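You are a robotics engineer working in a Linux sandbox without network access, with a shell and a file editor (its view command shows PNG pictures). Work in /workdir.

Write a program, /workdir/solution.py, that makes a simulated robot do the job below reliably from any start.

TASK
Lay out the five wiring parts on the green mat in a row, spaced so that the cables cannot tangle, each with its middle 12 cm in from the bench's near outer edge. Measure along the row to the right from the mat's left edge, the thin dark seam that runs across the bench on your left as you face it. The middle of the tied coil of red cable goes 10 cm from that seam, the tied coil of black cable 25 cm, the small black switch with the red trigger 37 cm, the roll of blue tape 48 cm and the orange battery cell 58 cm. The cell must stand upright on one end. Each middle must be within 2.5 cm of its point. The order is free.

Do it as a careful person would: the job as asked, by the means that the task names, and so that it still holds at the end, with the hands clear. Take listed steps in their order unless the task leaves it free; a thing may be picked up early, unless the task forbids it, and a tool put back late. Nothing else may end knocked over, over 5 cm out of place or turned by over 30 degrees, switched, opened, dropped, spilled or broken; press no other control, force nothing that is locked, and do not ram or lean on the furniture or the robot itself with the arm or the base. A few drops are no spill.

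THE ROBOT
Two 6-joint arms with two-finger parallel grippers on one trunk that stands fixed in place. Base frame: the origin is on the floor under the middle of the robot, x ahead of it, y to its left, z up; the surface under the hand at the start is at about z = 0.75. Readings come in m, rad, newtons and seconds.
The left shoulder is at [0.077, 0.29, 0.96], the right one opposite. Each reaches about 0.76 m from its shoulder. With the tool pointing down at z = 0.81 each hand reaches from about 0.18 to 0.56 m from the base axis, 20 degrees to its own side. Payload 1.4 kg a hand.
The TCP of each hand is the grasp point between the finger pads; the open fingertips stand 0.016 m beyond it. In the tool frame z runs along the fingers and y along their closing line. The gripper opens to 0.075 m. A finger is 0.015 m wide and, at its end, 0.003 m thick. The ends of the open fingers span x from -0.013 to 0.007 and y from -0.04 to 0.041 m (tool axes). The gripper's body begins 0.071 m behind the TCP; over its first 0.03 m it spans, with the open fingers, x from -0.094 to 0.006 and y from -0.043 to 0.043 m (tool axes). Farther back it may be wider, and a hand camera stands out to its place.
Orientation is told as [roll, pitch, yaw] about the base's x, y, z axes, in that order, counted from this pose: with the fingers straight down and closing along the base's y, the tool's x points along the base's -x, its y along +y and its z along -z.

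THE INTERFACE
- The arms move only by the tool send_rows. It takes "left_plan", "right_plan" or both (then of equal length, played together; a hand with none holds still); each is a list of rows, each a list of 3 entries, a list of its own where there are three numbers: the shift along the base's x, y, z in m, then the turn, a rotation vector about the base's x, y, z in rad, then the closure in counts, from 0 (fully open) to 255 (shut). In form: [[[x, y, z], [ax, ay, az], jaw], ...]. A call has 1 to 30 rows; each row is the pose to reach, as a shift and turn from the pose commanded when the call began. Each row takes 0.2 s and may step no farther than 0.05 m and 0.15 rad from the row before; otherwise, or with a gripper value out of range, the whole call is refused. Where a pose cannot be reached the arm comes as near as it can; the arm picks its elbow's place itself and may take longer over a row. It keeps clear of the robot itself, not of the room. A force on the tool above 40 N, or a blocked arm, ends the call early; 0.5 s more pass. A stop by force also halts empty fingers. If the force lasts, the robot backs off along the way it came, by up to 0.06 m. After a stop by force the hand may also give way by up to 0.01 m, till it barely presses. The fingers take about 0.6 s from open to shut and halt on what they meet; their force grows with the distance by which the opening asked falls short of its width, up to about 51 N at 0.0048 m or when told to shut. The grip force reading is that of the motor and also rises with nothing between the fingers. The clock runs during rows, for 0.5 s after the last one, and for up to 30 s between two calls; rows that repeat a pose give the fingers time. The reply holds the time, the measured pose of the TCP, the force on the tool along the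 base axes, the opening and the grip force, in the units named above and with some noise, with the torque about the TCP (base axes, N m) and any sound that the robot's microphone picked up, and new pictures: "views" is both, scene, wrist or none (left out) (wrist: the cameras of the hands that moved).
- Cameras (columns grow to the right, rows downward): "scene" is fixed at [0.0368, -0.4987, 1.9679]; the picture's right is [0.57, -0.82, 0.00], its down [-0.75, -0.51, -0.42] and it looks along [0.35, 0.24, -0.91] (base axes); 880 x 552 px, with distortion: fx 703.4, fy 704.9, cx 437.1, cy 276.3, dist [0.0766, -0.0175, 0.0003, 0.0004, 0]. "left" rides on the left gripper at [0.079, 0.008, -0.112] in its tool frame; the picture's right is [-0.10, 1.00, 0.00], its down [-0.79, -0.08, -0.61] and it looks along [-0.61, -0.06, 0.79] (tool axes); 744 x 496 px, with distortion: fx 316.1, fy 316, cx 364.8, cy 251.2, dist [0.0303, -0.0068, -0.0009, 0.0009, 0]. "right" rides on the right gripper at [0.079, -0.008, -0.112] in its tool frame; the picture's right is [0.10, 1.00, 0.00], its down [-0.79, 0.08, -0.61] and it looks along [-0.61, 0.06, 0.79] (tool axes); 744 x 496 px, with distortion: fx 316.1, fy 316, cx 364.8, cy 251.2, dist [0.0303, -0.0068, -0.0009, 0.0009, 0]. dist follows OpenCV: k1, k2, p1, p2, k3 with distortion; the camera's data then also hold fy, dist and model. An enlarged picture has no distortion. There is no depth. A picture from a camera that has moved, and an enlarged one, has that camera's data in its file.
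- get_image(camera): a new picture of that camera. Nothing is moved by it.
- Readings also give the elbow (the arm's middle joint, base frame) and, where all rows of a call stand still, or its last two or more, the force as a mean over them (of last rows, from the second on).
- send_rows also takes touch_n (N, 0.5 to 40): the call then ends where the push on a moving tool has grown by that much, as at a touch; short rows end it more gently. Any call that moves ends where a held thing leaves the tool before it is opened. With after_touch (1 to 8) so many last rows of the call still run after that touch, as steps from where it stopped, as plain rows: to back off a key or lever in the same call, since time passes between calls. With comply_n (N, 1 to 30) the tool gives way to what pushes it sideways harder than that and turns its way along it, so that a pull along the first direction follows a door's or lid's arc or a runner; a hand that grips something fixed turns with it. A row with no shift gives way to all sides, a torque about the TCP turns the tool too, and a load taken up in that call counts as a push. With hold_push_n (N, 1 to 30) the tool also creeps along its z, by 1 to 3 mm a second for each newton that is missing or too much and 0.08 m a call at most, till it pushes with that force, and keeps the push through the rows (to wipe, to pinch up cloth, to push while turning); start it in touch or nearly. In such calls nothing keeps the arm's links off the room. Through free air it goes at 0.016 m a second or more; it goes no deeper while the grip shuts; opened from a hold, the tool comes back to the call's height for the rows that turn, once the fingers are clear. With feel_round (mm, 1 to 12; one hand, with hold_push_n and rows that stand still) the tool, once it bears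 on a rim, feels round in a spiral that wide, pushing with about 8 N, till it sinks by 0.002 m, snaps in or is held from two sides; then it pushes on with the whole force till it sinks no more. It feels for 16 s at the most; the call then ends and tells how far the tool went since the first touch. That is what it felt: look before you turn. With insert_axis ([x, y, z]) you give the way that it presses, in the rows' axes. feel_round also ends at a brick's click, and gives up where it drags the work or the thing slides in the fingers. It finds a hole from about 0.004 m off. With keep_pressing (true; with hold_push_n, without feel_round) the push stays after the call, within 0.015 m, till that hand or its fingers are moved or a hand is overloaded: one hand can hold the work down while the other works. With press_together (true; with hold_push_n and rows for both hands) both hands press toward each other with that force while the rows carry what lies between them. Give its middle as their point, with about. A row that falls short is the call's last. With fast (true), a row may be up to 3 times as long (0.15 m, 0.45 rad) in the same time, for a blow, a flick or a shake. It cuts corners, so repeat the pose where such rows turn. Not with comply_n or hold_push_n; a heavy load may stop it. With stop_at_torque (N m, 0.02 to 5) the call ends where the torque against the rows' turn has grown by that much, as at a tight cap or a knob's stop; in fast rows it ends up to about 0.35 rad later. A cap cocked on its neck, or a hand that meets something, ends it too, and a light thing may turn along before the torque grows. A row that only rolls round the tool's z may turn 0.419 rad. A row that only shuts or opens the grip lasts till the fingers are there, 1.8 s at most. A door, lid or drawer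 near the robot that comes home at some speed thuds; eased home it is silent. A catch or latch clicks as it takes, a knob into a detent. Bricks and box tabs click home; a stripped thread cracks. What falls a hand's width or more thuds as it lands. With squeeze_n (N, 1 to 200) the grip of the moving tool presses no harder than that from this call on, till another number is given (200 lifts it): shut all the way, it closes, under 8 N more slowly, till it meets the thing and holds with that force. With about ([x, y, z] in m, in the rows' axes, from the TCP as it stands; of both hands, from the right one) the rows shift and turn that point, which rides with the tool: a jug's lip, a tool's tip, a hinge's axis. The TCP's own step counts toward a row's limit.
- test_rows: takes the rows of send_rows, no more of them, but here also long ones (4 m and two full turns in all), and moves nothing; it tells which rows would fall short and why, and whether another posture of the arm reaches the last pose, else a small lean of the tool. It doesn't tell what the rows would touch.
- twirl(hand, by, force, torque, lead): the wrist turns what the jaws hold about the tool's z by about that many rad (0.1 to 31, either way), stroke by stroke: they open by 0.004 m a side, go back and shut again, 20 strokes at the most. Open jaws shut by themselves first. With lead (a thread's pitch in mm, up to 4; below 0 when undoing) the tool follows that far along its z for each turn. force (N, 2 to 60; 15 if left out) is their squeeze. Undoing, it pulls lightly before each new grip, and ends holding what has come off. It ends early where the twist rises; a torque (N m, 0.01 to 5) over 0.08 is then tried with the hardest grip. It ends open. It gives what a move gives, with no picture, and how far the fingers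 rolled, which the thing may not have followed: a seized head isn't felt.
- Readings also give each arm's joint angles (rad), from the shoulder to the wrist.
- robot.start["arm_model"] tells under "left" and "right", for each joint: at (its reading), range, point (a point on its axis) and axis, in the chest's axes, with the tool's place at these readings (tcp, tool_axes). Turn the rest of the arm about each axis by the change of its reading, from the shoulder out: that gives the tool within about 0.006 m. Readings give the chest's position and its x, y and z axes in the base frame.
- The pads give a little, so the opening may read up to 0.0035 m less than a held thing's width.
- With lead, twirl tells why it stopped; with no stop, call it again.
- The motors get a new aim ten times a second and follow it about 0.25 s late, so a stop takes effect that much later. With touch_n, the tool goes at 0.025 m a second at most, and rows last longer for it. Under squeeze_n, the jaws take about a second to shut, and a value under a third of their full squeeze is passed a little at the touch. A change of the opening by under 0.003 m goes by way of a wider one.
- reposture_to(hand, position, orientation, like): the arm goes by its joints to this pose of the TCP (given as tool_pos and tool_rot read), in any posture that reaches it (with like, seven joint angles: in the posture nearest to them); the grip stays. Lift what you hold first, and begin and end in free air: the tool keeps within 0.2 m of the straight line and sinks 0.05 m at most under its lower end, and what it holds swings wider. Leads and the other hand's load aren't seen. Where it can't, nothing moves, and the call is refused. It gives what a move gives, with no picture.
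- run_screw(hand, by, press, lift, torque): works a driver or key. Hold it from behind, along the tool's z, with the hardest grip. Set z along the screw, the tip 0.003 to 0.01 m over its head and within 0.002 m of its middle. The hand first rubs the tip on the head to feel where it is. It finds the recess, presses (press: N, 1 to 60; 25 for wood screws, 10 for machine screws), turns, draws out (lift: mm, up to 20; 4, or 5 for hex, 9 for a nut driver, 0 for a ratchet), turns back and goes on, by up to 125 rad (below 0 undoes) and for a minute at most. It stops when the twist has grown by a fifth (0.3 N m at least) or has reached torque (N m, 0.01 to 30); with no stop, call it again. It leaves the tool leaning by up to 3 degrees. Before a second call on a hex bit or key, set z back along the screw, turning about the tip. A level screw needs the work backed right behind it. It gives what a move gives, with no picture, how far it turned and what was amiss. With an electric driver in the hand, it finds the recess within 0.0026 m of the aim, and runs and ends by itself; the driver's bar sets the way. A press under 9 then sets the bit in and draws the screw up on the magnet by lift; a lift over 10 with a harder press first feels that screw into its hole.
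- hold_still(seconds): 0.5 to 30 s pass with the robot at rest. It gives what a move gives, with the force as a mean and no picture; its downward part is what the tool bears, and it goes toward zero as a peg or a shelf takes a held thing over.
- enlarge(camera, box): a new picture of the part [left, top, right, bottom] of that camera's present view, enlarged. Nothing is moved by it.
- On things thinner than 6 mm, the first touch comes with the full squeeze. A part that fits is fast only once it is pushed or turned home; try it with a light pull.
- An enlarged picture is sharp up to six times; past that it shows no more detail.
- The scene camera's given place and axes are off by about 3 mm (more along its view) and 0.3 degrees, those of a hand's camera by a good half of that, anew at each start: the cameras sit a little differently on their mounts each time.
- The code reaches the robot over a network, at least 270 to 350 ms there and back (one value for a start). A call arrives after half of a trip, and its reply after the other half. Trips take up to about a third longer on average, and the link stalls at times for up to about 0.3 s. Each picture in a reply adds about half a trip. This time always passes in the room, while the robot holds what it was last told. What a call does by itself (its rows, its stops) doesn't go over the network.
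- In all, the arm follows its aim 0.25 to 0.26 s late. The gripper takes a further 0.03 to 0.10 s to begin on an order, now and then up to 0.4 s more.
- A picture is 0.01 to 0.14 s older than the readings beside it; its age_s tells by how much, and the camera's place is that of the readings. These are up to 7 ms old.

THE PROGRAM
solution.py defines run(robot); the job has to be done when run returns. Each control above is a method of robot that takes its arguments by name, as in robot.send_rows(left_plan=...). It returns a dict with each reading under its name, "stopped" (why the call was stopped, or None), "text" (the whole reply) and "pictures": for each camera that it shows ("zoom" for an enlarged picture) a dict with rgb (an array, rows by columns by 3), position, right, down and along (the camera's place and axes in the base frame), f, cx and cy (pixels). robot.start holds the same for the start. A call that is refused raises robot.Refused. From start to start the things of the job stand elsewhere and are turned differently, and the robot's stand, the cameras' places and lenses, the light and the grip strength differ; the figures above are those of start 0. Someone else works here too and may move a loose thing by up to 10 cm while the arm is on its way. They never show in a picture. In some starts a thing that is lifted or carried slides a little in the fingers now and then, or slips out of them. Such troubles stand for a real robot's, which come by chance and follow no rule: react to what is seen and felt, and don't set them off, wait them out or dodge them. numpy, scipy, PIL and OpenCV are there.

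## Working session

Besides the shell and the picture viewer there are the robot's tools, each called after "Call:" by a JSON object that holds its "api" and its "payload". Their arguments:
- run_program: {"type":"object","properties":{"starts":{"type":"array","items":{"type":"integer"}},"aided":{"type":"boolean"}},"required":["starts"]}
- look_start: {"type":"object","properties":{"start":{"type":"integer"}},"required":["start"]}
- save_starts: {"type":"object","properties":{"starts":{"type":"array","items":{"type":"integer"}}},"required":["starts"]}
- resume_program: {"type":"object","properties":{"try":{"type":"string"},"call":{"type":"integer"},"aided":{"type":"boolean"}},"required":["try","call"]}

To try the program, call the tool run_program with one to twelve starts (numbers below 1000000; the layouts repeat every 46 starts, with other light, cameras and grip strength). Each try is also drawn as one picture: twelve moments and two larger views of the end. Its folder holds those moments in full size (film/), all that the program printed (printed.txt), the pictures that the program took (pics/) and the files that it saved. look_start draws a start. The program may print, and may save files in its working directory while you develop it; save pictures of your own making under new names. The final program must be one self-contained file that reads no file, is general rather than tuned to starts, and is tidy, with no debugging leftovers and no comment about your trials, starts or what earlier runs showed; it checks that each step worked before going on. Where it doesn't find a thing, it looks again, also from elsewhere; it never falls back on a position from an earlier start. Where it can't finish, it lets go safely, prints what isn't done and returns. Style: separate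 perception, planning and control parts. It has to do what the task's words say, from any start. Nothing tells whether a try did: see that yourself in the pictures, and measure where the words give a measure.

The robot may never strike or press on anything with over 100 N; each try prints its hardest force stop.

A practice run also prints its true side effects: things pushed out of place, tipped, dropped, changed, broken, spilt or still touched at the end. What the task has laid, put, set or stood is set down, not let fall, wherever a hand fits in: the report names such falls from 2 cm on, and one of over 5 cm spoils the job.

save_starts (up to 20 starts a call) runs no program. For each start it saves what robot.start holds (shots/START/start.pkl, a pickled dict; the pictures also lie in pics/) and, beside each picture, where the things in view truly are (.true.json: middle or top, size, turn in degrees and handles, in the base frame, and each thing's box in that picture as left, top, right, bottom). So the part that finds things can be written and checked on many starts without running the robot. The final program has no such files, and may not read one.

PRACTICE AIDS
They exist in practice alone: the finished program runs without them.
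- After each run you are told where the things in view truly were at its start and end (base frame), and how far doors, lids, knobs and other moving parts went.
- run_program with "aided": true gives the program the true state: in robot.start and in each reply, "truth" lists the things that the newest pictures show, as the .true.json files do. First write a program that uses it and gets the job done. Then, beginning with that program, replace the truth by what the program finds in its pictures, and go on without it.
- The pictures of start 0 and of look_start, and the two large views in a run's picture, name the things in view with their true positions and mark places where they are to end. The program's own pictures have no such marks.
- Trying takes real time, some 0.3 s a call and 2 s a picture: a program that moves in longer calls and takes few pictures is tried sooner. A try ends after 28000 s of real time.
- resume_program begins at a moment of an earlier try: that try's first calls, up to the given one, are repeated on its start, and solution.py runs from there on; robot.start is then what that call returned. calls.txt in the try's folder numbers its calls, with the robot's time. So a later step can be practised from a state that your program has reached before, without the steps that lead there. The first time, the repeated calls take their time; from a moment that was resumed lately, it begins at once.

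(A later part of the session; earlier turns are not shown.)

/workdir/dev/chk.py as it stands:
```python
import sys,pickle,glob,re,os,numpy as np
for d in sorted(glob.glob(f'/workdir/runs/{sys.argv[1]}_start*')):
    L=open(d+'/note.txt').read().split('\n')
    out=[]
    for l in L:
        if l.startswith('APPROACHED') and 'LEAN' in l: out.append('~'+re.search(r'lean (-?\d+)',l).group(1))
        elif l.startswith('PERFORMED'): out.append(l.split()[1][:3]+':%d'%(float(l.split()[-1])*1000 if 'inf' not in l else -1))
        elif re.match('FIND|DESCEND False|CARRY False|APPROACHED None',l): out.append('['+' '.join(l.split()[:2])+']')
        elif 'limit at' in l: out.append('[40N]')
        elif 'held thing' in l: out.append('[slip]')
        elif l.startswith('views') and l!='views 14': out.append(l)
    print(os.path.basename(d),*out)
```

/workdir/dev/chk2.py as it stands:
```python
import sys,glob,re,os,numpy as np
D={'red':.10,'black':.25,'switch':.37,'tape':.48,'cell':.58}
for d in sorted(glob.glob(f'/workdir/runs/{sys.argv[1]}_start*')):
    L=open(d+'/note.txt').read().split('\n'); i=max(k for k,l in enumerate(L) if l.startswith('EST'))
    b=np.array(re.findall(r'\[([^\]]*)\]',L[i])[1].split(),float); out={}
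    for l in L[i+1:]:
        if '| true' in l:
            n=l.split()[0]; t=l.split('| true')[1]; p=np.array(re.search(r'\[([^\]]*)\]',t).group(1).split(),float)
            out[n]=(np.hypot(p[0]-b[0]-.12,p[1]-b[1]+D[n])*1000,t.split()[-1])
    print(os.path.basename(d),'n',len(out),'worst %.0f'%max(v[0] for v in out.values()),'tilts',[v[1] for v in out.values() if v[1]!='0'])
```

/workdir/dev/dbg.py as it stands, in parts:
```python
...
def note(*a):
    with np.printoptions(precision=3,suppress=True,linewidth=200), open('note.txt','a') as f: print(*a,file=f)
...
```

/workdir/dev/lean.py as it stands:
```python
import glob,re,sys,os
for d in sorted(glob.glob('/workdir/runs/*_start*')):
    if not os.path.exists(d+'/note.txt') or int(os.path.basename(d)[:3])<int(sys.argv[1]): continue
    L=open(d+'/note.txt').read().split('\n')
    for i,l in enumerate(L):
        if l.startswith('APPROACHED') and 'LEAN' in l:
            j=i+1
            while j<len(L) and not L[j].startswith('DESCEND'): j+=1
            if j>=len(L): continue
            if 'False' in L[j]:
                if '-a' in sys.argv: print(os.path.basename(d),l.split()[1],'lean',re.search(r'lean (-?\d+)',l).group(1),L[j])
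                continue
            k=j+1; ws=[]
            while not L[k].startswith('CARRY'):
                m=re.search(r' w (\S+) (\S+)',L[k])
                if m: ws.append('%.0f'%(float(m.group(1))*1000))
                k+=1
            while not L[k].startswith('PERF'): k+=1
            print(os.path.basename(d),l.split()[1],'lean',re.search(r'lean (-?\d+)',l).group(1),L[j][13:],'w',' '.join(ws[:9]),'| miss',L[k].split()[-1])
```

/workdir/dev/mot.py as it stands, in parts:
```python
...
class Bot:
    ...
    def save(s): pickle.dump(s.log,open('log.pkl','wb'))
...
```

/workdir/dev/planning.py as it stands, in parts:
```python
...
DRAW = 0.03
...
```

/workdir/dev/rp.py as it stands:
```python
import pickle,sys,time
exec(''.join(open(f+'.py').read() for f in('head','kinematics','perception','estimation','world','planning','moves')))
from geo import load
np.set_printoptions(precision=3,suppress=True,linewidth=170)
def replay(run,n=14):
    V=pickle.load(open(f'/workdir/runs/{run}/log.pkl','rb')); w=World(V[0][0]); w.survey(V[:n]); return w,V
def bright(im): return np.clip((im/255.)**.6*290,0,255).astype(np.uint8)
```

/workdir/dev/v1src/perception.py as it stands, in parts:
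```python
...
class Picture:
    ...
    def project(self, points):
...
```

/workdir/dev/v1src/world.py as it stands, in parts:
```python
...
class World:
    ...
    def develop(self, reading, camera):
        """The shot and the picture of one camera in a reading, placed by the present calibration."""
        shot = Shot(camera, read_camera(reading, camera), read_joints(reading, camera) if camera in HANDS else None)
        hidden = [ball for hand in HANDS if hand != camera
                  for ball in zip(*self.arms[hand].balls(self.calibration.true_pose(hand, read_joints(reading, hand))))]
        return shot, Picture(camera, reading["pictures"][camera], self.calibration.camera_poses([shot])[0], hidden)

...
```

```bash
cd /workdir; python3 dev/chk.py 055; python3 dev/chk2.py 055; python3 dev/lean.py 55 -a; grep -B8 -A3 'limit at' runs/055_start246/note.txt runs/055_start108/note.txt -h | cut -c1-200
```

```text
055_start108 swi:6 red:4 cel:2 ~-28 tap:9 ~-44 [40N] bla:12
055_start145 red:4 cel:6 [DESCEND False] swi:155 swi:4 tap:2 ~-44 [DESCEND False] bla:323 ~-44 bla:16 [FIND black] bla:10
055_start154 [CARRY False] swi:133 red:8 swi:11 cel:2 tap:4 ~-44 bla:20 bla:9
055_start191 red:9 cel:7 swi:6 tap:3 ~-44 bla:21 bla:8
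055_start200 swi:11 red:7 cel:2 tap:6 ~-46 bla:22 bla:4
055_start237 red:3 cel:5 swi:4 tap:2 ~-44 bla:18 bla:4
055_start246 swi:9 red:11 cel:2 [40N] [CARRY False] tap:231 ~-44 bla:20 bla:4 tap:3
055_start30 swi:2 red:6 cel:9 tap:2 ~28 bla:11
055_start108 n 5 worst 13 tilts []
055_start145 n 5 worst 11 tilts []
055_start154 n 5 worst 9 tilts []
055_start191 n 5 worst 9 tilts []
055_start200 n 5 worst 6 tilts []
055_start237 n 5 worst 5 tilts []
055_start246 n 5 worst 10 tilts []
055_start30 n 5 worst 11 tilts []
055_start108 tape lean -28 [13.9  6.6 -2.1] w 19 15 15 15 15 15 15 15 15 | miss 0.009
055_start108 black lean -44 [18.4 -1.7  0.8] w 22 19 19 19 19 19 19 19 19 | miss 0.012
055_start145 black lean -44 DESCEND False [ 4.4 -0.8 23.7]
055_start145 black lean -44 [19.1 -0.6 -4.6] w 30 18 18 18 18 18 18 18 18 | miss 0.016
055_start154 black lean -44 [18.7 -1.8 -1.9] w 23 19 19 19 19 19 19 19 19 | miss 0.020
055_start191 black lean -44 [19.9 -3.8 -7.5] w 23 18 18 18 18 18 18 18 18 | miss 0.021
055_start200 black lean -46 [18.3 -4.3  3.3] w 29 18 18 18 18 18 18 18 18 | miss 0.022
055_start237 black lean -44 [18.  -5.1  1.1] w 26 19 19 19 19 19 19 19 19 | miss 0.018
055_start246 black lean -44 [17.9 -3.4 -2.7] w 24 19 19 19 19 19 19 19 19 | miss 0.020
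055_start30 black lean 28 [13.8  2.8 -3.4] w 26 19 19 19 19 19 19 19 19 | miss 0.011
CHOSE tape right  cost 3.4 tilt 40 lean 0 lift 25 grasp [ 0.674 -0.083  0.77 ] to [ 0.467 -0.112] 0.2s
   send r 8 d [188. 134. -22.] err [ 4.2  0.9 11.3] deg 1.4 at [ 0.653 -0.082  0.841] F [-15.0, -4.6, 0.0] w 0.0749 0.0  
  look right bla[752 129]e[-6  3] tap[ 698 -113]e[-4  2] #20
APPROACHED tape right  cost 3.3 tilt 40 lean 0 lift 25 grasp [ 0.674 -0.083  0.77 ] to [ 0.467 -0.112]
   send r 5 d [ 21.  -2. -38.] err [0.1 2.2 0.3] deg 0.2 at [ 0.674 -0.081  0.803] F [-10.2, -2.3, 1.0] w 0.0454 0.0  
   send r 6 d [  0.  -2. -33.] err [-0.6 -0.3  2.9] deg 0.4 at [ 0.674 -0.083  0.773] F [2.2, 1.7, 1.7] w 0.0442 0.0 touch_n 
   send r 1 d [ 0.  0. -3.] err [-0.4 -0.3 -1.6] deg 0.5 at [ 0.673 -0.084  0.768] F [-3.4, -0.5, 1.0] w 0.0442 0.0 touch_n 
DESCEND True [-0.7 -0.5 -1.7]
   send r 2 d [0. 0. 0.] err [ 0.6  0.5 -4.4] deg 0.6 at [ 0.674 -0.083  0.765] F [-8.7, -3.2, 0.6] w 0.0397 0.3 squeeze_n STOP 1 (right hand): F passed its limit at 40 N (the readings are from
CARRY False
   send r 2 d [0. 0. 0.] err [-0.1  0.9  0.5] deg 0.1 at [ 0.674 -0.082  0.765] F [7.8, 1.8, 0.0] w 0.0438 0.1  
   send r 4 d [-0. -0. 33.] err [ -3.   -0.6 -13.5] deg 1.0 at [ 0.671 -0.083  0.784] F [-6.4, -2.3, -0.7] w 0.0438 0.0  
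--
   send l 20 d [ 527. -368. -159.] err [ 0.6 -4.1 10.5] deg 0.9 at [0.726 0.123 0.857] F [-13.7, 3.1, 1.6] w 0.0746 0.0  
  look left bla[760 128]e[2 2] #22
APPROACHED black coil left LEAN cost 4.1 tilt 45 lean -44 lift 25 grasp [0.724 0.129 0.774] to [0.471 0.114]
   send l 5 d [  0.   7. -37.] err [-0.2 -0.  -2.7] deg 0.9 at [0.726 0.129 0.817] F [-4.1, 0.4, 1.2] w 0.0595 0.1  
   send l 5 d [  0.  -0. -30.] err [0.5 1.6 0.4] deg 0.3 at [0.726 0.131 0.785] F [-5.1, 0.6, 2.1] w 0.0595 0.0 touch_n 
   send l 3 d [13. -2.  0.] err [ 0.6  1.2 -0.7] deg 0.5 at [0.74  0.13  0.785] F [-15.9, 3.6, 4.0] w 0.0598 0.3  
   send l 2 d [0. 0. 0.] err [ 0.1  0.2 -2.3] deg 0.4 at [0.74  0.13  0.783] F [-5.0, 0.9, 0.7] w 0.0358 0.2  
   send l 1 d [-0. -0. -5.] err [-0.2 -0.4  5. ] deg 0.1 at [0.74  0.13  0.783] F [-5.8, 2.3, 2.0] w 0.0358 0.3  
   send l 12 d [0. 0. 0.] err [ 2.9 -2.4 -7.1] deg 1.2 at [0.742 0.127 0.775] F [-0.8, 0.3, 0.5] w 0.0355 0.1 hold_push_n insert_axis STOP 10 (left hand): F passed its limit at 40 N (the readings are 
DESCEND True [18.4 -1.7  0.8]
   send l 2 d [0. 0. 0.] err [ 2.1 -0.6  7.2] deg 0.3 at [0.744 0.126 0.784] F [2.4, -0.8, 1.7] w 0.0218 24.4 squeeze_n 
   send l 6 d [-50.   6.  24.] err [ -6.    3.3 -21.2] deg 1.6 at [0.689 0.136 0.787] F [11.8, -2.0, -5.6] w 0.019 25.3  
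```

Call:
{"api": "run_program", "payload": {"starts": [112,113,114,115,116,117,118,119], "aided": true}}

```text
start 112: the program ran to its end; ended at 242 s after 122 calls; force stops 0; side effects: none; picture: runs/056_start112/film.png
truly, at the start (base frame, m): trigger switch middle [0.337, -0.245, 0.759], turned 36.0 degrees; yellow line second back mat top [0.55, -0.216, 0.75], turned 90.0 degrees; lithium cell middle [0.483, -0.11, 0.782], turned -34.0 degrees; tied cable hank middle [0.567, 0.254, 0.765], turned 90.0 degrees; tied cable hank middle [0.561, -0.026, 0.765], turned 90.0 degrees; masking tape middle [0.548, -0.215, 0.76], turned -111.0 degrees; switch trigger middle [0.362, -0.223, 0.759], slid to -0.0 (shut 0.0, open 0.007); controller board middle [0.69, 0.18, 0.795], turned 95.0 degrees; controller board middle [0.69, 0.18, 0.777], turned 92.0 degrees; controller board middle [0.69, 0.18, 0.759], turned 88.0 degrees; controller board middle [0.69, 0.264, 0.777], turned 87.0 degrees
truly, at the end (base frame, m): trigger switch middle [0.42, -0.008, 0.759], turned 59.0 degrees; yellow line second back mat top [0.55, -0.216, 0.75], turned 90.0 degrees; lithium cell middle [0.428, -0.214, 0.782], turned -34.0 degrees; tied cable hank middle [0.425, 0.266, 0.765], turned 91.0 degrees; tied cable hank middle [0.422, 0.116, 0.765], turned 46.0 degrees; masking tape middle [0.427, -0.119, 0.76], turned -112.0 degrees; green harness wire middle [0.435, 0.554, 0.752]; green harness wire middle [0.561, 0.465, 0.752]
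truly, parts that move: switch trigger slides from 0 (shut) to 7 (open) mm: -0 at the start, -0 to -0 on the way, -0 at the end
All five parts are at their points.

start 113: the program ran to its end; ended at 241 s after 126 calls; force stops 0; side effects: none; picture: runs/056_start113/film.png
truly, at the start (base frame, m): trigger switch middle [0.457, -0.352, 0.759], turned -99.0 degrees; yellow line second back mat top [0.6, -0.216, 0.75], turned 90.0 degrees; lithium cell middle [0.383, -0.021, 0.782], turned -178.0 degrees; tied cable hank middle [0.54, 0.279, 0.765], turned 90.0 degrees; tied cable hank middle [0.651, -0.006, 0.765], turned 90.0 degrees; masking tape middle [0.557, -0.164, 0.76], turned -62.0 degrees; switch trigger middle [0.455, -0.385, 0.759], slid to -0.0 (shut 0.0, open 0.007)
truly, at the end (base frame, m): trigger switch middle [0.473, -0.002, 0.759], turned -120.0 degrees; yellow line second back mat top [0.6, -0.216, 0.75], turned 90.0 degrees; lithium cell middle [0.477, -0.21, 0.782], turned -178.0 degrees; tied cable hank middle [0.477, 0.265, 0.765], turned 88.0 degrees; tied cable hank middle [0.475, 0.116, 0.765], turned 115.0 degrees; masking tape middle [0.475, -0.111, 0.76], turned -60.0 degrees; green harness wire middle [0.485, 0.554, 0.752]
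truly, parts that move: switch trigger slides from 0 (shut) to 7 (open) mm: -0 at the start, -0 to -0 on the way, -0 at the end
All five parts are at their points.

start 114: the program ran to its end; ended at 250 s after 121 calls; force stops 0; side effects: none; picture: runs/056_start114/film.png
truly, at the start (base frame, m): trigger switch middle [0.435, -0.205, 0.759], turned 48.0 degrees; yellow line second back mat top [0.55, -0.266, 0.75], turned 90.0 degrees; lithium cell middle [0.41, 0.034, 0.782], turned -154.0 degrees; tied cable hank middle [0.548, 0.298, 0.765], turned 90.0 degrees; tied cable hank middle [0.619, 0.115, 0.765], turned 90.0 degrees; masking tape middle [0.556, -0.157, 0.76], turned 60.0 degrees; switch trigger middle [0.455, -0.178, 0.759], slid to -0.0 (shut 0.0, open 0.007); controller board middle [0.69, 0.254, 0.795], turned 95.0 degrees; controller board middle [0.69, 0.255, 0.777], turned 92.0 degrees; controller board middle [0.69, 0.254, 0.759], turned 88.0 degrees; green harness wire middle [0.561, 0.415, 0.752]
truly, at the end (base frame, m): trigger switch middle [0.421, -0.055, 0.759], turned -16.0 degrees; yellow line second back mat top [0.55, -0.266, 0.75], turned 90.0 degrees; lithium cell middle [0.424, -0.265, 0.782], turned -154.0 degrees; tied cable hank middle [0.424, 0.211, 0.765], turned 87.0 degrees; tied cable hank middle [0.422, 0.064, 0.765], turned 135.0 degrees; masking tape middle [0.426, -0.164, 0.76], turned 67.0 degrees; green harness wire middle [0.435, 0.505, 0.752]
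truly, parts that move: switch trigger slides from 0 (shut) to 7 (open) mm: -0 at the start, -0 to -0 on the way, -0 at the end
All five parts are at their points.

start 115: the program ran to its end; ended at 248 s after 122 calls; force stops 0; side effects: none; picture: runs/056_start115/film.png
truly, at the start (base frame, m): trigger switch middle [0.387, -0.189, 0.759], turned -135.0 degrees; yellow line second back mat top [0.5, -0.216, 0.75], turned 90.0 degrees; lithium cell middle [0.284, -0.086, 0.782], turned 134.0 degrees; tied cable hank middle [0.567, 0.212, 0.765], turned 90.0 degrees; tied cable hank middle [0.703, 0.049, 0.765], turned 90.0 degrees; masking tape middle [0.551, -0.133, 0.76], turned -82.0 degrees; switch trigger middle [0.366, -0.215, 0.759], slid to -0.0 (shut 0.0, open 0.007)
truly, at the end (base frame, m): trigger switch middle [0.374, -0.009, 0.759], turned -165.0 degrees; yellow line second back mat top [0.5, -0.216, 0.75], turned 90.0 degrees; lithium cell middle [0.376, -0.214, 0.782], turned 135.0 degrees; tied cable hank middle [0.376, 0.258, 0.765], turned 88.0 degrees; tied cable hank middle [0.373, 0.107, 0.765], turned 68.0 degrees; masking tape middle [0.372, -0.113, 0.76], turned -77.0 degrees; green harness wire middle [0.385, 0.554, 0.752]; green harness wire middle [0.511, 0.465, 0.752]; green harness wire middle [0.526, 0.619, 0.752]
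truly, parts that move: switch trigger slides from 0 (shut) to 7 (open) mm: -0 at the start, -0 to -0 on the way, -0 at the end
All five parts are at their points.

start 116: the program ran to its end; ended at 275 s after 136 calls; force stops 0; side effects: none; picture: runs/056_start116/film.png
truly, at the start (base frame, m): trigger switch middle [0.449, -0.36, 0.759], turned 77.0 degrees; yellow line second back mat top [0.6, -0.266, 0.75], turned 90.0 degrees; lithium cell middle [0.456, -0.001, 0.782], turned 139.0 degrees; tied cable hank middle [0.602, 0.152, 0.765], turned 90.0 degrees; tied cable hank middle [0.556, 0.015, 0.765], turned 90.0 degrees; masking tape middle [0.742, -0.174, 0.76], turned 55.0 degrees; switch trigger middle [0.454, -0.327, 0.759], slid to -0.0 (shut 0.0, open 0.007)
truly, at the end (base frame, m): trigger switch middle [0.473, -0.054, 0.759], turned 104.0 degrees; yellow line second back mat top [0.6, -0.266, 0.75], turned 90.0 degrees; lithium cell middle [0.477, -0.261, 0.782], turned 146.0 degrees; tied cable hank middle [0.475, 0.209, 0.765], turned 88.0 degrees; tied cable hank middle [0.474, 0.065, 0.765], turned 131.0 degrees; masking tape middle [0.474, -0.159, 0.76], turned 60.0 degrees; green harness wire middle [0.485, 0.504, 0.752]
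truly, parts that move: switch trigger slides from 0 (shut) to 7 (open) mm: -0 at the start, -0 to -0 on the way, -0 at the end
All five parts are at their points.

start 117: the program ran to its end; ended at 240 s after 118 calls; force stops 0; side effects: none; picture: runs/056_start117/film.png
truly, at the start (base frame, m): trigger switch middle [0.368, -0.331, 0.759], turned -117.0 degrees; yellow line second back mat top [0.55, -0.216, 0.75], turned 90.0 degrees; lithium cell middle [0.367, -0.154, 0.782], turned 80.0 degrees; tied cable hank middle [0.615, 0.23, 0.765], turned 90.0 degrees; tied cable hank middle [0.539, 0.033, 0.765], turned 90.0 degrees; masking tape middle [0.549, -0.166, 0.76], turned -64.0 degrees; switch trigger middle [0.356, -0.362, 0.759], slid to -0.0 (shut 0.0, open 0.007); controller board middle [0.69, 0.262, 0.795], turned 95.0 degrees; controller board middle [0.69, 0.262, 0.777], turned 92.0 degrees
truly, at the end (base frame, m): trigger switch middle [0.42, -0.006, 0.759], turned -120.0 degrees; yellow line second back mat top [0.55, -0.216, 0.75], turned 90.0 degrees; lithium cell middle [0.425, -0.211, 0.782], turned 82.0 degrees; tied cable hank middle [0.427, 0.265, 0.765], turned 88.0 degrees; tied cable hank middle [0.422, 0.109, 0.765], turned 133.0 degrees; masking tape middle [0.42, -0.116, 0.76], turned -63.0 degrees; green harness wire middle [0.435, 0.554, 0.752]; green harness wire middle [0.561, 0.465, 0.752]
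truly, parts that move: switch trigger slides from 0 (shut) to 7 (open) mm: -0 at the start, -0 to -0 on the way, -0 at the end
All five parts are at their points.

start 118: the program ran to its end; ended at 250 s after 129 calls; force stops 0; side effects: none; picture: runs/056_start118/film.png
truly, at the start (base frame, m): trigger switch middle [0.524, -0.137, 0.759], turned -52.0 degrees; yellow line second back mat top [0.6, -0.216, 0.75], turned 90.0 degrees; lithium cell middle [0.433, 0.149, 0.782], turned 169.0 degrees; tied cable hank middle [0.608, 0.248, 0.765], turned 90.0 degrees; tied cable hank middle [0.715, 0.158, 0.765], turned 90.0 degrees; masking tape middle [0.683, -0.119, 0.76], turned -101.0 degrees; green harness wire middle [0.611, 0.465, 0.752]; green harness wire middle [0.485, 0.554, 0.752]; switch trigger middle [0.547, -0.161, 0.759], slid to -0.0 (shut 0.0, open 0.007)
truly, at the end (base frame, m): trigger switch middle [0.471, -0.006, 0.759], turned -45.0 degrees; yellow line second back mat top [0.6, -0.216, 0.75], turned 90.0 degrees; lithium cell middle [0.472, -0.211, 0.782], turned 171.0 degrees; tied cable hank middle [0.473, 0.263, 0.765], turned 88.0 degrees; tied cable hank middle [0.475, 0.108, 0.765], turned 63.0 degrees; masking tape middle [0.468, -0.114, 0.76], turned -124.0 degrees; green harness wire middle [0.485, 0.554, 0.752]
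truly, parts that move: switch trigger slides from 0 (shut) to 7 (open) mm: -0 at the start, -0 to -0 on the way, -0 at the end
All five parts are at their points.

start 119: the program ran to its end; ended at 248 s after 122 calls; force stops 0; side effects: none; picture: runs/056_start119/film.png
truly, at the start (base frame, m): trigger switch middle [0.359, -0.444, 0.759], turned -103.0 degrees; yellow line second back mat top [0.5, -0.266, 0.75], turned 90.0 degrees; lithium cell middle [0.383, -0.111, 0.782], turned -29.0 degrees; tied cable hank middle [0.454, -0.039, 0.765], turned 90.0 degrees; tied cable hank middle [0.66, -0.095, 0.765], turned 90.0 degrees; masking tape middle [0.631, -0.33, 0.76], turned -2.0 degrees; switch trigger middle [0.355, -0.477, 0.759], slid to -0.0 (shut 0.0, open 0.007); controller board middle [0.64, 0.127, 0.795], turned 95.0 degrees; controller board middle [0.64, 0.127, 0.777], turned 92.0 degrees
truly, at the end (base frame, m): trigger switch middle [0.373, -0.057, 0.759], turned -90.0 degrees; yellow line second back mat top [0.5, -0.266, 0.75], turned 90.0 degrees; lithium cell middle [0.375, -0.267, 0.782], turned -39.0 degrees; tied cable hank middle [0.369, 0.207, 0.765], turned 85.0 degrees; tied cable hank middle [0.371, 0.066, 0.765], turned 129.0 degrees; masking tape middle [0.371, -0.165, 0.76], turned -14.0 degrees; green harness wire middle [0.385, 0.504, 0.752]; green harness wire middle [0.511, 0.415, 0.752]; green harness wire middle [0.526, 0.569, 0.752]
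truly, parts that move: switch trigger slides from 0 (shut) to 7 (open) mm: -0 at the start, -0 to -0 on the way, -0 at the end
All five parts are at their points.
```

```bash
cd /workdir; python3 dev/chk.py 056; python3 dev/chk2.py 056
```

```text
056_start112 swi:2 red:7 cel:9 tap:8 bla:3
056_start113 swi:6 red:7 cel:8 tap:8 ~28 bla:7
056_start114 swi:4 red:5 tap:8 cel:5 bla:1
056_start115 swi:7 red:8 cel:8 tap:8 ~-34 bla:4
056_start116 cel:8 swi:5 red:9 bla:1 ~-34 tap:15 tap:4
056_start117 swi:3 cel:8 red:7 tap:2 bla:3
056_start118 swi:1 red:5 cel:4 tap:5 ~-32 bla:8
056_start119 red:4 cel:6 swi:3 tap:1 ~22 bla:3
056_start112 n 5 worst 8 tilts []
056_start113 n 5 worst 9 tilts []
056_start114 n 5 worst 6 tilts []
056_start115 n 5 worst 9 tilts []
056_start116 n 5 worst 8 tilts []
056_start117 n 5 worst 7 tilts []
056_start118 n 5 worst 9 tilts []
056_start119 n 5 worst 8 tilts []
```

```bash
cd /workdir/dev; grep -n "def \|^class " perception.py | head -40; sed -n '/^class Picture/,/def shows/p' perception.py
```

```text
13:def colour_maps(rgb, usable):
37:class Picture:
40:    def __init__(self, camera, data, pose, hidden=()):
54:    def place(self, pose):
57:    def hide_ball(self, centre, radius):
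65:    def project(self, points):
76:    def bearing(self, points):
80:    def shows(self, points):
84:    def window(self, points):
87:    def top_view(self, xs, ys, height):
92:class Window:
95:    def __init__(self, picture, pixels):
100:    def resample(self, image):
103:    def __getitem__(self, name):
108:class Sighting:
118:    def good(self):
122:class Matcher:
127:    def __init__(self, picture, part, place, lying=False):
139:    def centre(self, guess):
143:    def draw(self, guess):
156:    def overlap(self, canvas):
163:    def label_match(self, canvas):
173:    def score(self, guess):
179:    def fit(self, yaws):
190:def colour_spots(picture, part, xs, ys, count=3):
207:def match_at(picture, part, spot):
225:def find_part(picture, part, xs, ys, allowed=lambda sighting: True):
237:def find_cell_top(picture, centre, yaw):
253:def find_edge(picture, near, far):
260:    def band(image, start, end):
300:def find_loops(picture, xs, ys):
325:def find_bare_mat(picture, points, cell):
class Picture:
    """A camera picture with its colour evidence and the camera's pose."""

    def __init__(self, camera, data, pose, hidden=()):
        self.rgb = np.asarray(data["rgb"])
        self.place(pose)
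        self.lens = np.array([[data["f"], 0, data["cx"]], [0, data.get("fy", data["f"]), data["cy"]], [0, 0, 1.]])
        self.distortion = np.array(data.get("dist", np.zeros(5)), float)
        self.usable = np.ones(self.rgb.shape[:2], np.float32)
        if camera in HANDS:
            outline = GRIPPER_OUTLINE if camera == "left" else GRIPPER_OUTLINE * [-1, 1] + [730, 0]
            cv2.fillPoly(self.usable, [outline.astype(np.int32)], 0)
        for centre, radius in hidden:
            self.hide_ball(centre, radius)
        self.maps = {name: np.round(image * MAP_SCALE).astype(np.int16)
                     for name, image in colour_maps(self.rgb, self.usable).items()}

    def place(self, pose):
        self.position, self.axes = pose[:3, 3], pose[:3, :3]

    def hide_ball(self, centre, radius):
        """Mark the pixels that a ball covers as unusable."""
        ray = centre - self.position
        if ray @ self.axes[:, 2] < max(0.4 * np.linalg.norm(ray), radius + 0.02):
            return
        rim = centre + disc(radius, 0) @ frame_along(ray, self.axes[:, 1]).T
        cv2.fillConvexPoly(self.usable, cv2.convexHull(self.project(rim).astype(np.int32)), 0)

    def project(self, points):
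        local = (np.asarray(points, float) - self.position) @ self.axes
        depth = np.maximum(local[..., 2], 1e-6)
        x, y = np.clip(local[..., 0] / depth, -2, 2), np.clip(local[..., 1] / depth, -2, 2)
        r2 = np.minimum(x * x + y * y, 3)
        k1, k2, p1, p2, k3 = self.distortion
        gain = 1 + r2 * (k1 + r2 * (k2 + r2 * k3))
        u = (x * gain + 2 * p1 * x * y + p2 * (r2 + 2 * x * x)) * self.lens[0, 0] + self.lens[0, 2]
        v = (y * gain + p1 * (r2 + 2 * y * y) + 2 * p2 * x * y) * self.lens[1, 1] + self.lens[1, 2]
        return np.stack([np.where(local[..., 2] > 0.01, u, -99), v], -1)

    def bearing(self, points):
        """Directions to points, in the camera's own axes."""
        return unit((np.asarray(points) - self.position) @ self.axes)

    def shows(self, points):
```

```bash
cd /workdir/dev; cat > t41.py <<'E'
from rp import *
from PIL import Image
rows=[]
for run in ('056_start112','056_start115','056_start118','056_start119'):
    w,V=replay(run)
    tr=[t for r,c in V for t in r.get('truth',[]) if 'mat' in t['name']][0]
    ex,sy=tr['top'][0]-.25,tr['top'][1]+.581
    xs,ys=np.arange(ex-.03,ex+.37,.001),np.arange(sy-.12,sy+.12,.001)
    G=np.stack(np.broadcast_arrays(xs[::-1,None],ys[None,::-1],.75),-1)
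    ims=[]
    for k in (2,3,4,13):
        shot,pic=w.develop(*V[k]); uv=pic.project(G).astype(np.float32)
        im=cv2.remap(pic.rgb,uv[...,0],uv[...,1],cv2.INTER_CUBIC).astype(np.float32).mean(2)+1
        g=cv2.GaussianBlur(im,(0,0),sigmaX=.8,sigmaY=4); hp=g/cv2.GaussianBlur(g,(0,0),8)-1
        o=np.clip(128+hp*2500,0,255).astype(np.uint8); o[:8,119:122]=255; o[-8:,119:122]=255; ims.append(o)
    rows.append(np.hstack(ims))
Image.fromarray(np.vstack([np.hstack(rows[:2]),np.hstack(rows[2:])])).save('/workdir/pics/v41.png')
E
python3 t41.py
```

```text
(no output)
```

View /workdir/pics/v41.png

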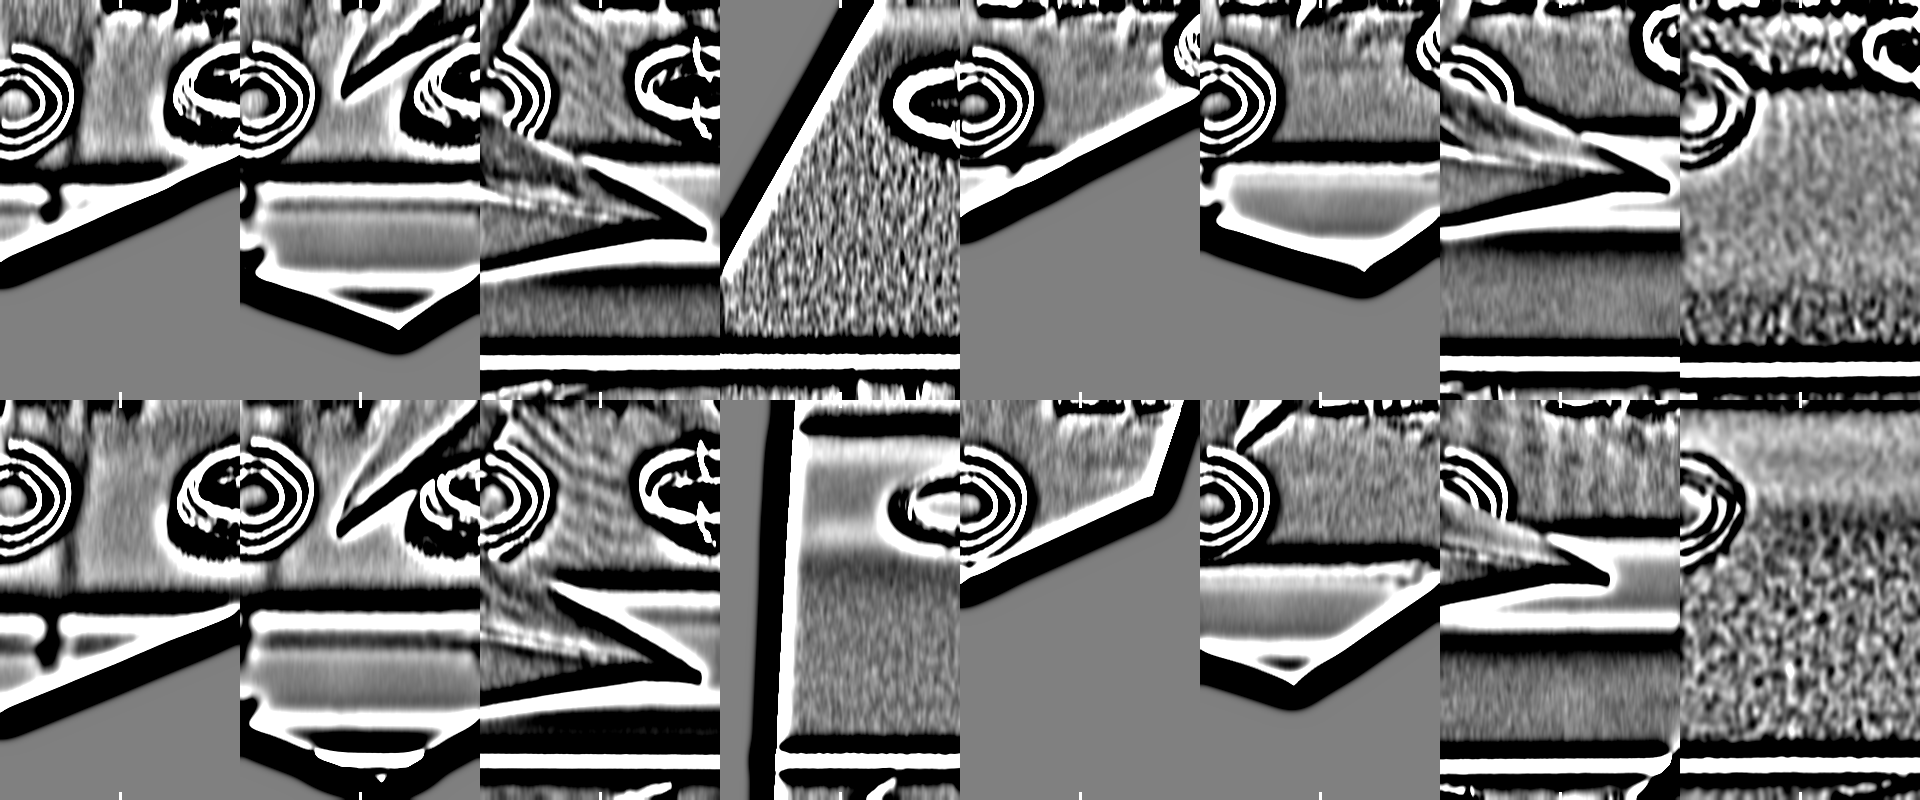

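Call:
{"api": "run_program", "payload": {"starts": [120,121,122,123,124,125,126,127], "aided": true}}

```text
start 120: the program ran to its end; ended at 267 s after 126 calls; force stops 0; side effects: none; picture: runs/057_start120/film.png
truly, at the start (base frame, m): trigger switch middle [0.376, -0.169, 0.759], turned -147.0 degrees; yellow line second back mat top [0.5, -0.216, 0.75], turned 90.0 degrees; lithium cell middle [0.356, 0.045, 0.782], turned -136.0 degrees; tied cable hank middle [0.544, 0.265, 0.765], turned 90.0 degrees; tied cable hank middle [0.673, 0.127, 0.765], turned 90.0 degrees; masking tape middle [0.491, -0.103, 0.76], turned -126.0 degrees; switch trigger middle [0.35, -0.19, 0.759], slid to -0.0 (shut 0.0, open 0.007); controller board middle [0.64, 0.242, 0.795], turned 95.0 degrees; controller board middle [0.64, 0.242, 0.777], turned 92.0 degrees
truly, at the end (base frame, m): trigger switch middle [0.371, -0.004, 0.759], turned -75.0 degrees; yellow line second back mat top [0.5, -0.216, 0.75], turned 90.0 degrees; lithium cell middle [0.372, -0.211, 0.782], turned -151.0 degrees; tied cable hank middle [0.371, 0.263, 0.765], turned 91.0 degrees; tied cable hank middle [0.375, 0.114, 0.765], turned 79.0 degrees; masking tape middle [0.376, -0.116, 0.76], turned -126.0 degrees; green harness wire middle [0.385, 0.554, 0.752]; green harness wire middle [0.511, 0.465, 0.752]; green harness wire middle [0.526, 0.619, 0.752]
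truly, parts that move: switch trigger slides from 0 (shut) to 7 (open) mm: -0 at the start, -0 to -0 on the way, -0 at the end
All five parts are at their points.

start 121: the program ran to its end; ended at 262 s after 129 calls; force stops 0; side effects: none; picture: runs/057_start121/film.png
truly, at the start (base frame, m): trigger switch middle [0.351, -0.38, 0.759], turned -104.0 degrees; yellow line second back mat top [0.55, -0.266, 0.75], turned 90.0 degrees; lithium cell middle [0.386, 0.025, 0.782], turned -116.0 degrees; tied cable hank middle [0.602, 0.095, 0.765], turned 90.0 degrees; tied cable hank middle [0.67, -0.099, 0.765], turned 90.0 degrees; masking tape middle [0.515, -0.148, 0.76], turned 7.0 degrees; switch trigger middle [0.346, -0.413, 0.759], slid to -0.0 (shut 0.0, open 0.007)
truly, at the end (base frame, m): trigger switch middle [0.422, -0.056, 0.759], turned -75.0 degrees; yellow line second back mat top [0.55, -0.266, 0.75], turned 90.0 degrees; lithium cell middle [0.425, -0.267, 0.782], turned -116.0 degrees; tied cable hank middle [0.417, 0.211, 0.765], turned 91.0 degrees; tied cable hank middle [0.417, 0.067, 0.765], turned 128.0 degrees; masking tape middle [0.422, -0.166, 0.76], turned 10.0 degrees; green harness wire middle [0.435, 0.504, 0.752]; green harness wire middle [0.561, 0.415, 0.752]; green harness wire middle [0.576, 0.569, 0.752]
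truly, parts that move: switch trigger slides from 0 (shut) to 7 (open) mm: -0 at the start, -0 to -0 on the way, -0 at the end
All five parts are at their points.

start 122: the program ran to its end; ended at 262 s after 128 calls; force stops 0; side effects: none; picture: runs/057_start122/film.png
truly, at the start (base frame, m): trigger switch middle [0.373, -0.439, 0.76], turned -66.0 degrees; yellow line second back mat top [0.6, -0.216, 0.75], turned 90.0 degrees; lithium cell middle [0.401, -0.224, 0.782], turned 27.0 degrees; tied cable hank middle [0.584, 0.228, 0.765], turned 90.0 degrees; tied cable hank middle [0.678, -0.069, 0.765], turned 90.0 degrees; masking tape middle [0.631, -0.273, 0.76], turned -45.0 degrees; switch trigger middle [0.389, -0.468, 0.76], slid to -0.0 (shut 0.0, open 0.007)
truly, at the end (base frame, m): trigger switch middle [0.476, -0.003, 0.759], turned -135.0 degrees; yellow line second back mat top [0.6, -0.216, 0.75], turned 90.0 degrees; lithium cell middle [0.473, -0.208, 0.782], turned 27.0 degrees; tied cable hank middle [0.476, 0.26, 0.765], turned 88.0 degrees; tied cable hank middle [0.478, 0.119, 0.765], turned 114.0 degrees; masking tape middle [0.472, -0.111, 0.76], turned -45.0 degrees; green harness wire middle [0.485, 0.554, 0.752]
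truly, parts that move: switch trigger slides from 0 (shut) to 7 (open) mm: -0 at the start, -0 to -0 on the way, -0 at the end
All five parts are at their points.

start 123: the program ran to its end; ended at 232 s after 113 calls; force stops 0; side effects: none; picture: runs/057_start123/film.png
truly, at the start (base frame, m): trigger switch middle [0.453, -0.408, 0.759], turned 72.0 degrees; yellow line second back mat top [0.55, -0.216, 0.75], turned 90.0 degrees; lithium cell middle [0.334, -0.137, 0.782], turned 150.0 degrees; tied cable hank middle [0.455, 0.159, 0.765], turned 90.0 degrees; tied cable hank middle [0.496, -0.042, 0.765], turned 90.0 degrees; masking tape middle [0.641, -0.141, 0.76], turned 102.0 degrees; switch trigger middle [0.46, -0.376, 0.759], slid to -0.0 (shut 0.0, open 0.007)
truly, at the end (base frame, m): trigger switch middle [0.424, -0.002, 0.759], turned 91.0 degrees; yellow line second back mat top [0.55, -0.216, 0.75], turned 90.0 degrees; lithium cell middle [0.424, -0.212, 0.782], turned 150.0 degrees; tied cable hank middle [0.426, 0.257, 0.765], turned 89.0 degrees; tied cable hank middle [0.419, 0.119, 0.765], turned 61.0 degrees; masking tape middle [0.42, -0.119, 0.76], turned 84.0 degrees
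truly, parts that move: switch trigger slides from 0 (shut) to 7 (open) mm: -0 at the start, -0 to -0 on the way, -0 at the end
All five parts are at their points.

start 124: the program ran to its end; ended at 304 s after 158 calls; force stops 0; side effects: none; picture: runs/057_start124/film.png
truly, at the start (base frame, m): trigger switch middle [0.478, -0.472, 0.759], turned 37.0 degrees; yellow line second back mat top [0.6, -0.316, 0.75], turned 90.0 degrees; lithium cell middle [0.493, -0.223, 0.782], turned 16.0 degrees; tied cable hank middle [0.588, 0.047, 0.765], turned 90.0 degrees; tied cable hank middle [0.767, -0.109, 0.765], turned 90.0 degrees; masking tape middle [0.687, -0.281, 0.76], turned 7.0 degrees; switch trigger middle [0.503, -0.45, 0.759], slid to -0.0 (shut 0.0, open 0.007)
truly, at the end (base frame, m): trigger switch middle [0.476, -0.103, 0.759], turned 16.0 degrees; yellow line second back mat top [0.6, -0.316, 0.75], turned 90.0 degrees; lithium cell middle [0.474, -0.309, 0.782], turned 17.0 degrees; tied cable hank middle [0.474, 0.157, 0.765], turned 89.0 degrees; tied cable hank middle [0.479, 0.012, 0.765], turned 136.0 degrees; masking tape middle [0.474, -0.21, 0.76], turned -13.0 degrees; green harness wire middle [0.485, 0.454, 0.752]
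truly, parts that move: switch trigger slides from 0 (shut) to 7 (open) mm: -0 at the start, -0 to -0 on the way, -0 at the end
All five parts are at their points.

start 125: the program ran to its end; ended at 227 s after 117 calls; force stops 0; side effects: none; picture: runs/057_start125/film.png
truly, at the start (base frame, m): trigger switch middle [0.439, -0.318, 0.759], turned 175.0 degrees; yellow line second back mat top [0.55, -0.266, 0.75], turned 90.0 degrees; lithium cell middle [0.321, -0.159, 0.783], turned 134.0 degrees; tied cable hank middle [0.589, 0.263, 0.765], turned 90.0 degrees; tied cable hank middle [0.526, -0.008, 0.765], turned 90.0 degrees; masking tape middle [0.645, -0.095, 0.76], turned 3.0 degrees; switch trigger middle [0.406, -0.318, 0.759], slid to -0.0 (shut 0.0, open 0.007); controller board middle [0.69, 0.254, 0.795], turned 95.0 degrees; controller board middle [0.69, 0.254, 0.777], turned 92.0 degrees
truly, at the end (base frame, m): trigger switch middle [0.422, -0.055, 0.759], turned -180.0 degrees; yellow line second back mat top [0.55, -0.266, 0.75], turned 90.0 degrees; lithium cell middle [0.426, -0.257, 0.782], turned 134.0 degrees; tied cable hank middle [0.424, 0.214, 0.765], turned 78.0 degrees; tied cable hank middle [0.422, 0.067, 0.765], turned 47.0 degrees; masking tape middle [0.427, -0.162, 0.76], turned -24.0 degrees; green harness wire middle [0.435, 0.504, 0.752]; green harness wire middle [0.561, 0.415, 0.752]
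truly, parts that move: switch trigger slides from 0 (shut) to 7 (open) mm: -0 at the start, -0 to -0 on the way, -0 at the end
All five parts are at their points.

start 126: the program ran to its end; ended at 287 s after 139 calls; force stops 0; side effects: none; picture: runs/057_start126/film.png
truly, at the start (base frame, m): trigger switch middle [0.382, -0.348, 0.759], turned -135.0 degrees; yellow line second back mat top [0.55, -0.266, 0.75], turned 90.0 degrees; lithium cell middle [0.356, -0.223, 0.782], turned 46.0 degrees; tied cable hank middle [0.535, -0.02, 0.765], turned 90.0 degrees; tied cable hank middle [0.721, -0.004, 0.765], turned 90.0 degrees; masking tape middle [0.52, -0.227, 0.76], turned -161.0 degrees; switch trigger middle [0.361, -0.374, 0.759], slid to -0.0 (shut 0.0, open 0.007)
truly, at the end (base frame, m): trigger switch middle [0.429, -0.057, 0.759], turned -164.0 degrees; yellow line second back mat top [0.55, -0.266, 0.75], turned 90.0 degrees; lithium cell middle [0.426, -0.267, 0.782], turned 46.0 degrees; tied cable hank middle [0.422, 0.21, 0.765], turned 92.0 degrees; tied cable hank middle [0.42, 0.061, 0.765], turned 39.0 degrees; masking tape middle [0.427, -0.17, 0.76], turned -147.0 degrees; green harness wire middle [0.435, 0.504, 0.752]
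truly, parts that move: switch trigger slides from 0 (shut) to 7 (open) mm: -0 at the start, -0 to -0 on the way, -0 at the end
All five parts are at their points.

start 127: the program ran to its end; ended at 404 s after 213 calls; force stops 0; side effects: hank tipped; picture: runs/057_start127/film.png
truly, at the start (base frame, m): trigger switch middle [0.384, -0.513, 0.759], turned -36.0 degrees; yellow line second back mat top [0.6, -0.316, 0.75], turned 90.0 degrees; lithium cell middle [0.523, -0.125, 0.782], turned 112.0 degrees; tied cable hank middle [0.571, -0.017, 0.765], turned 90.0 degrees; tied cable hank middle [0.759, -0.1, 0.765], turned 90.0 degrees; masking tape middle [0.676, -0.359, 0.76], turned 16.0 degrees; switch trigger middle [0.413, -0.53, 0.759], slid to -0.0 (shut 0.0, open 0.007)
truly, at the end (base frame, m): trigger switch middle [0.474, -0.101, 0.759], turned -31.0 degrees; yellow line second back mat top [0.6, -0.316, 0.75], turned 90.0 degrees; lithium cell middle [0.481, -0.312, 0.782], turned 112.0 degrees; tied cable hank middle [0.474, 0.168, 0.765], turned 77.0 degrees; tied cable hank middle [0.729, -0.105, 0.783], turned 97.0 degrees; masking tape middle [0.475, -0.212, 0.76], turned 22.0 degrees; green harness wire middle [0.485, 0.454, 0.752]
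truly, parts that move: switch trigger slides from 0 (shut) to 7 (open) mm: -0 at the start, -0 to -0 on the way, -0 at the end
Not done: black coil.
```

```bash
cd /workdir; python3 dev/chk.py 057; python3 dev/chk2.py 057
```

```text
057_start120 red:3 swi:5 tap:7 cel:6 ~-26 bla:6
057_start121 swi:3 tap:6 red:4 cel:5 ~24 bla:6
057_start122 [CARRY False] swi:379 red:8 cel:4 tap:5 ~28 bla:7 swi:7
057_start123 red:8 cel:6 bla:7 swi:10 tap:3
057_start124 [slip] [CARRY False] [FIND switch] swi:331 cel:5 red:9 swi:11 tap:6 ~44 bla:16 [FIND black] bla:8
057_start125 swi:3 red:6 cel:7 bla:3 tap:5
057_start126 swi:10 cel:6 red:2 tap:6 ~-42 bla:15 bla:2
057_start127 cel:11 swi:6 red:9 tap:6 ~42 [slip] [CARRY False] bla:306 ~40 [DESCEND False] bla:293 ~38 [DESCEND False] bla:294 ~40 [DESCEND False] bla:299 ~40 [DESCEND False] bla:302 ~40 [DESCEND False] bla:293 ~40 [DESCEND False] bla:293 ~38 [DESCEND False] [FIND black] bla:302
057_start120 n 5 worst 6 tilts []
057_start121 n 5 worst 5 tilts []
057_start122 n 5 worst 9 tilts []
057_start123 n 5 worst 10 tilts []
057_start124 n 5 worst 9 tilts []
057_start125 n 5 worst 10 tilts []
057_start126 n 5 worst 9 tilts []
057_start127 n 5 worst 285 tilts ['90']
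```

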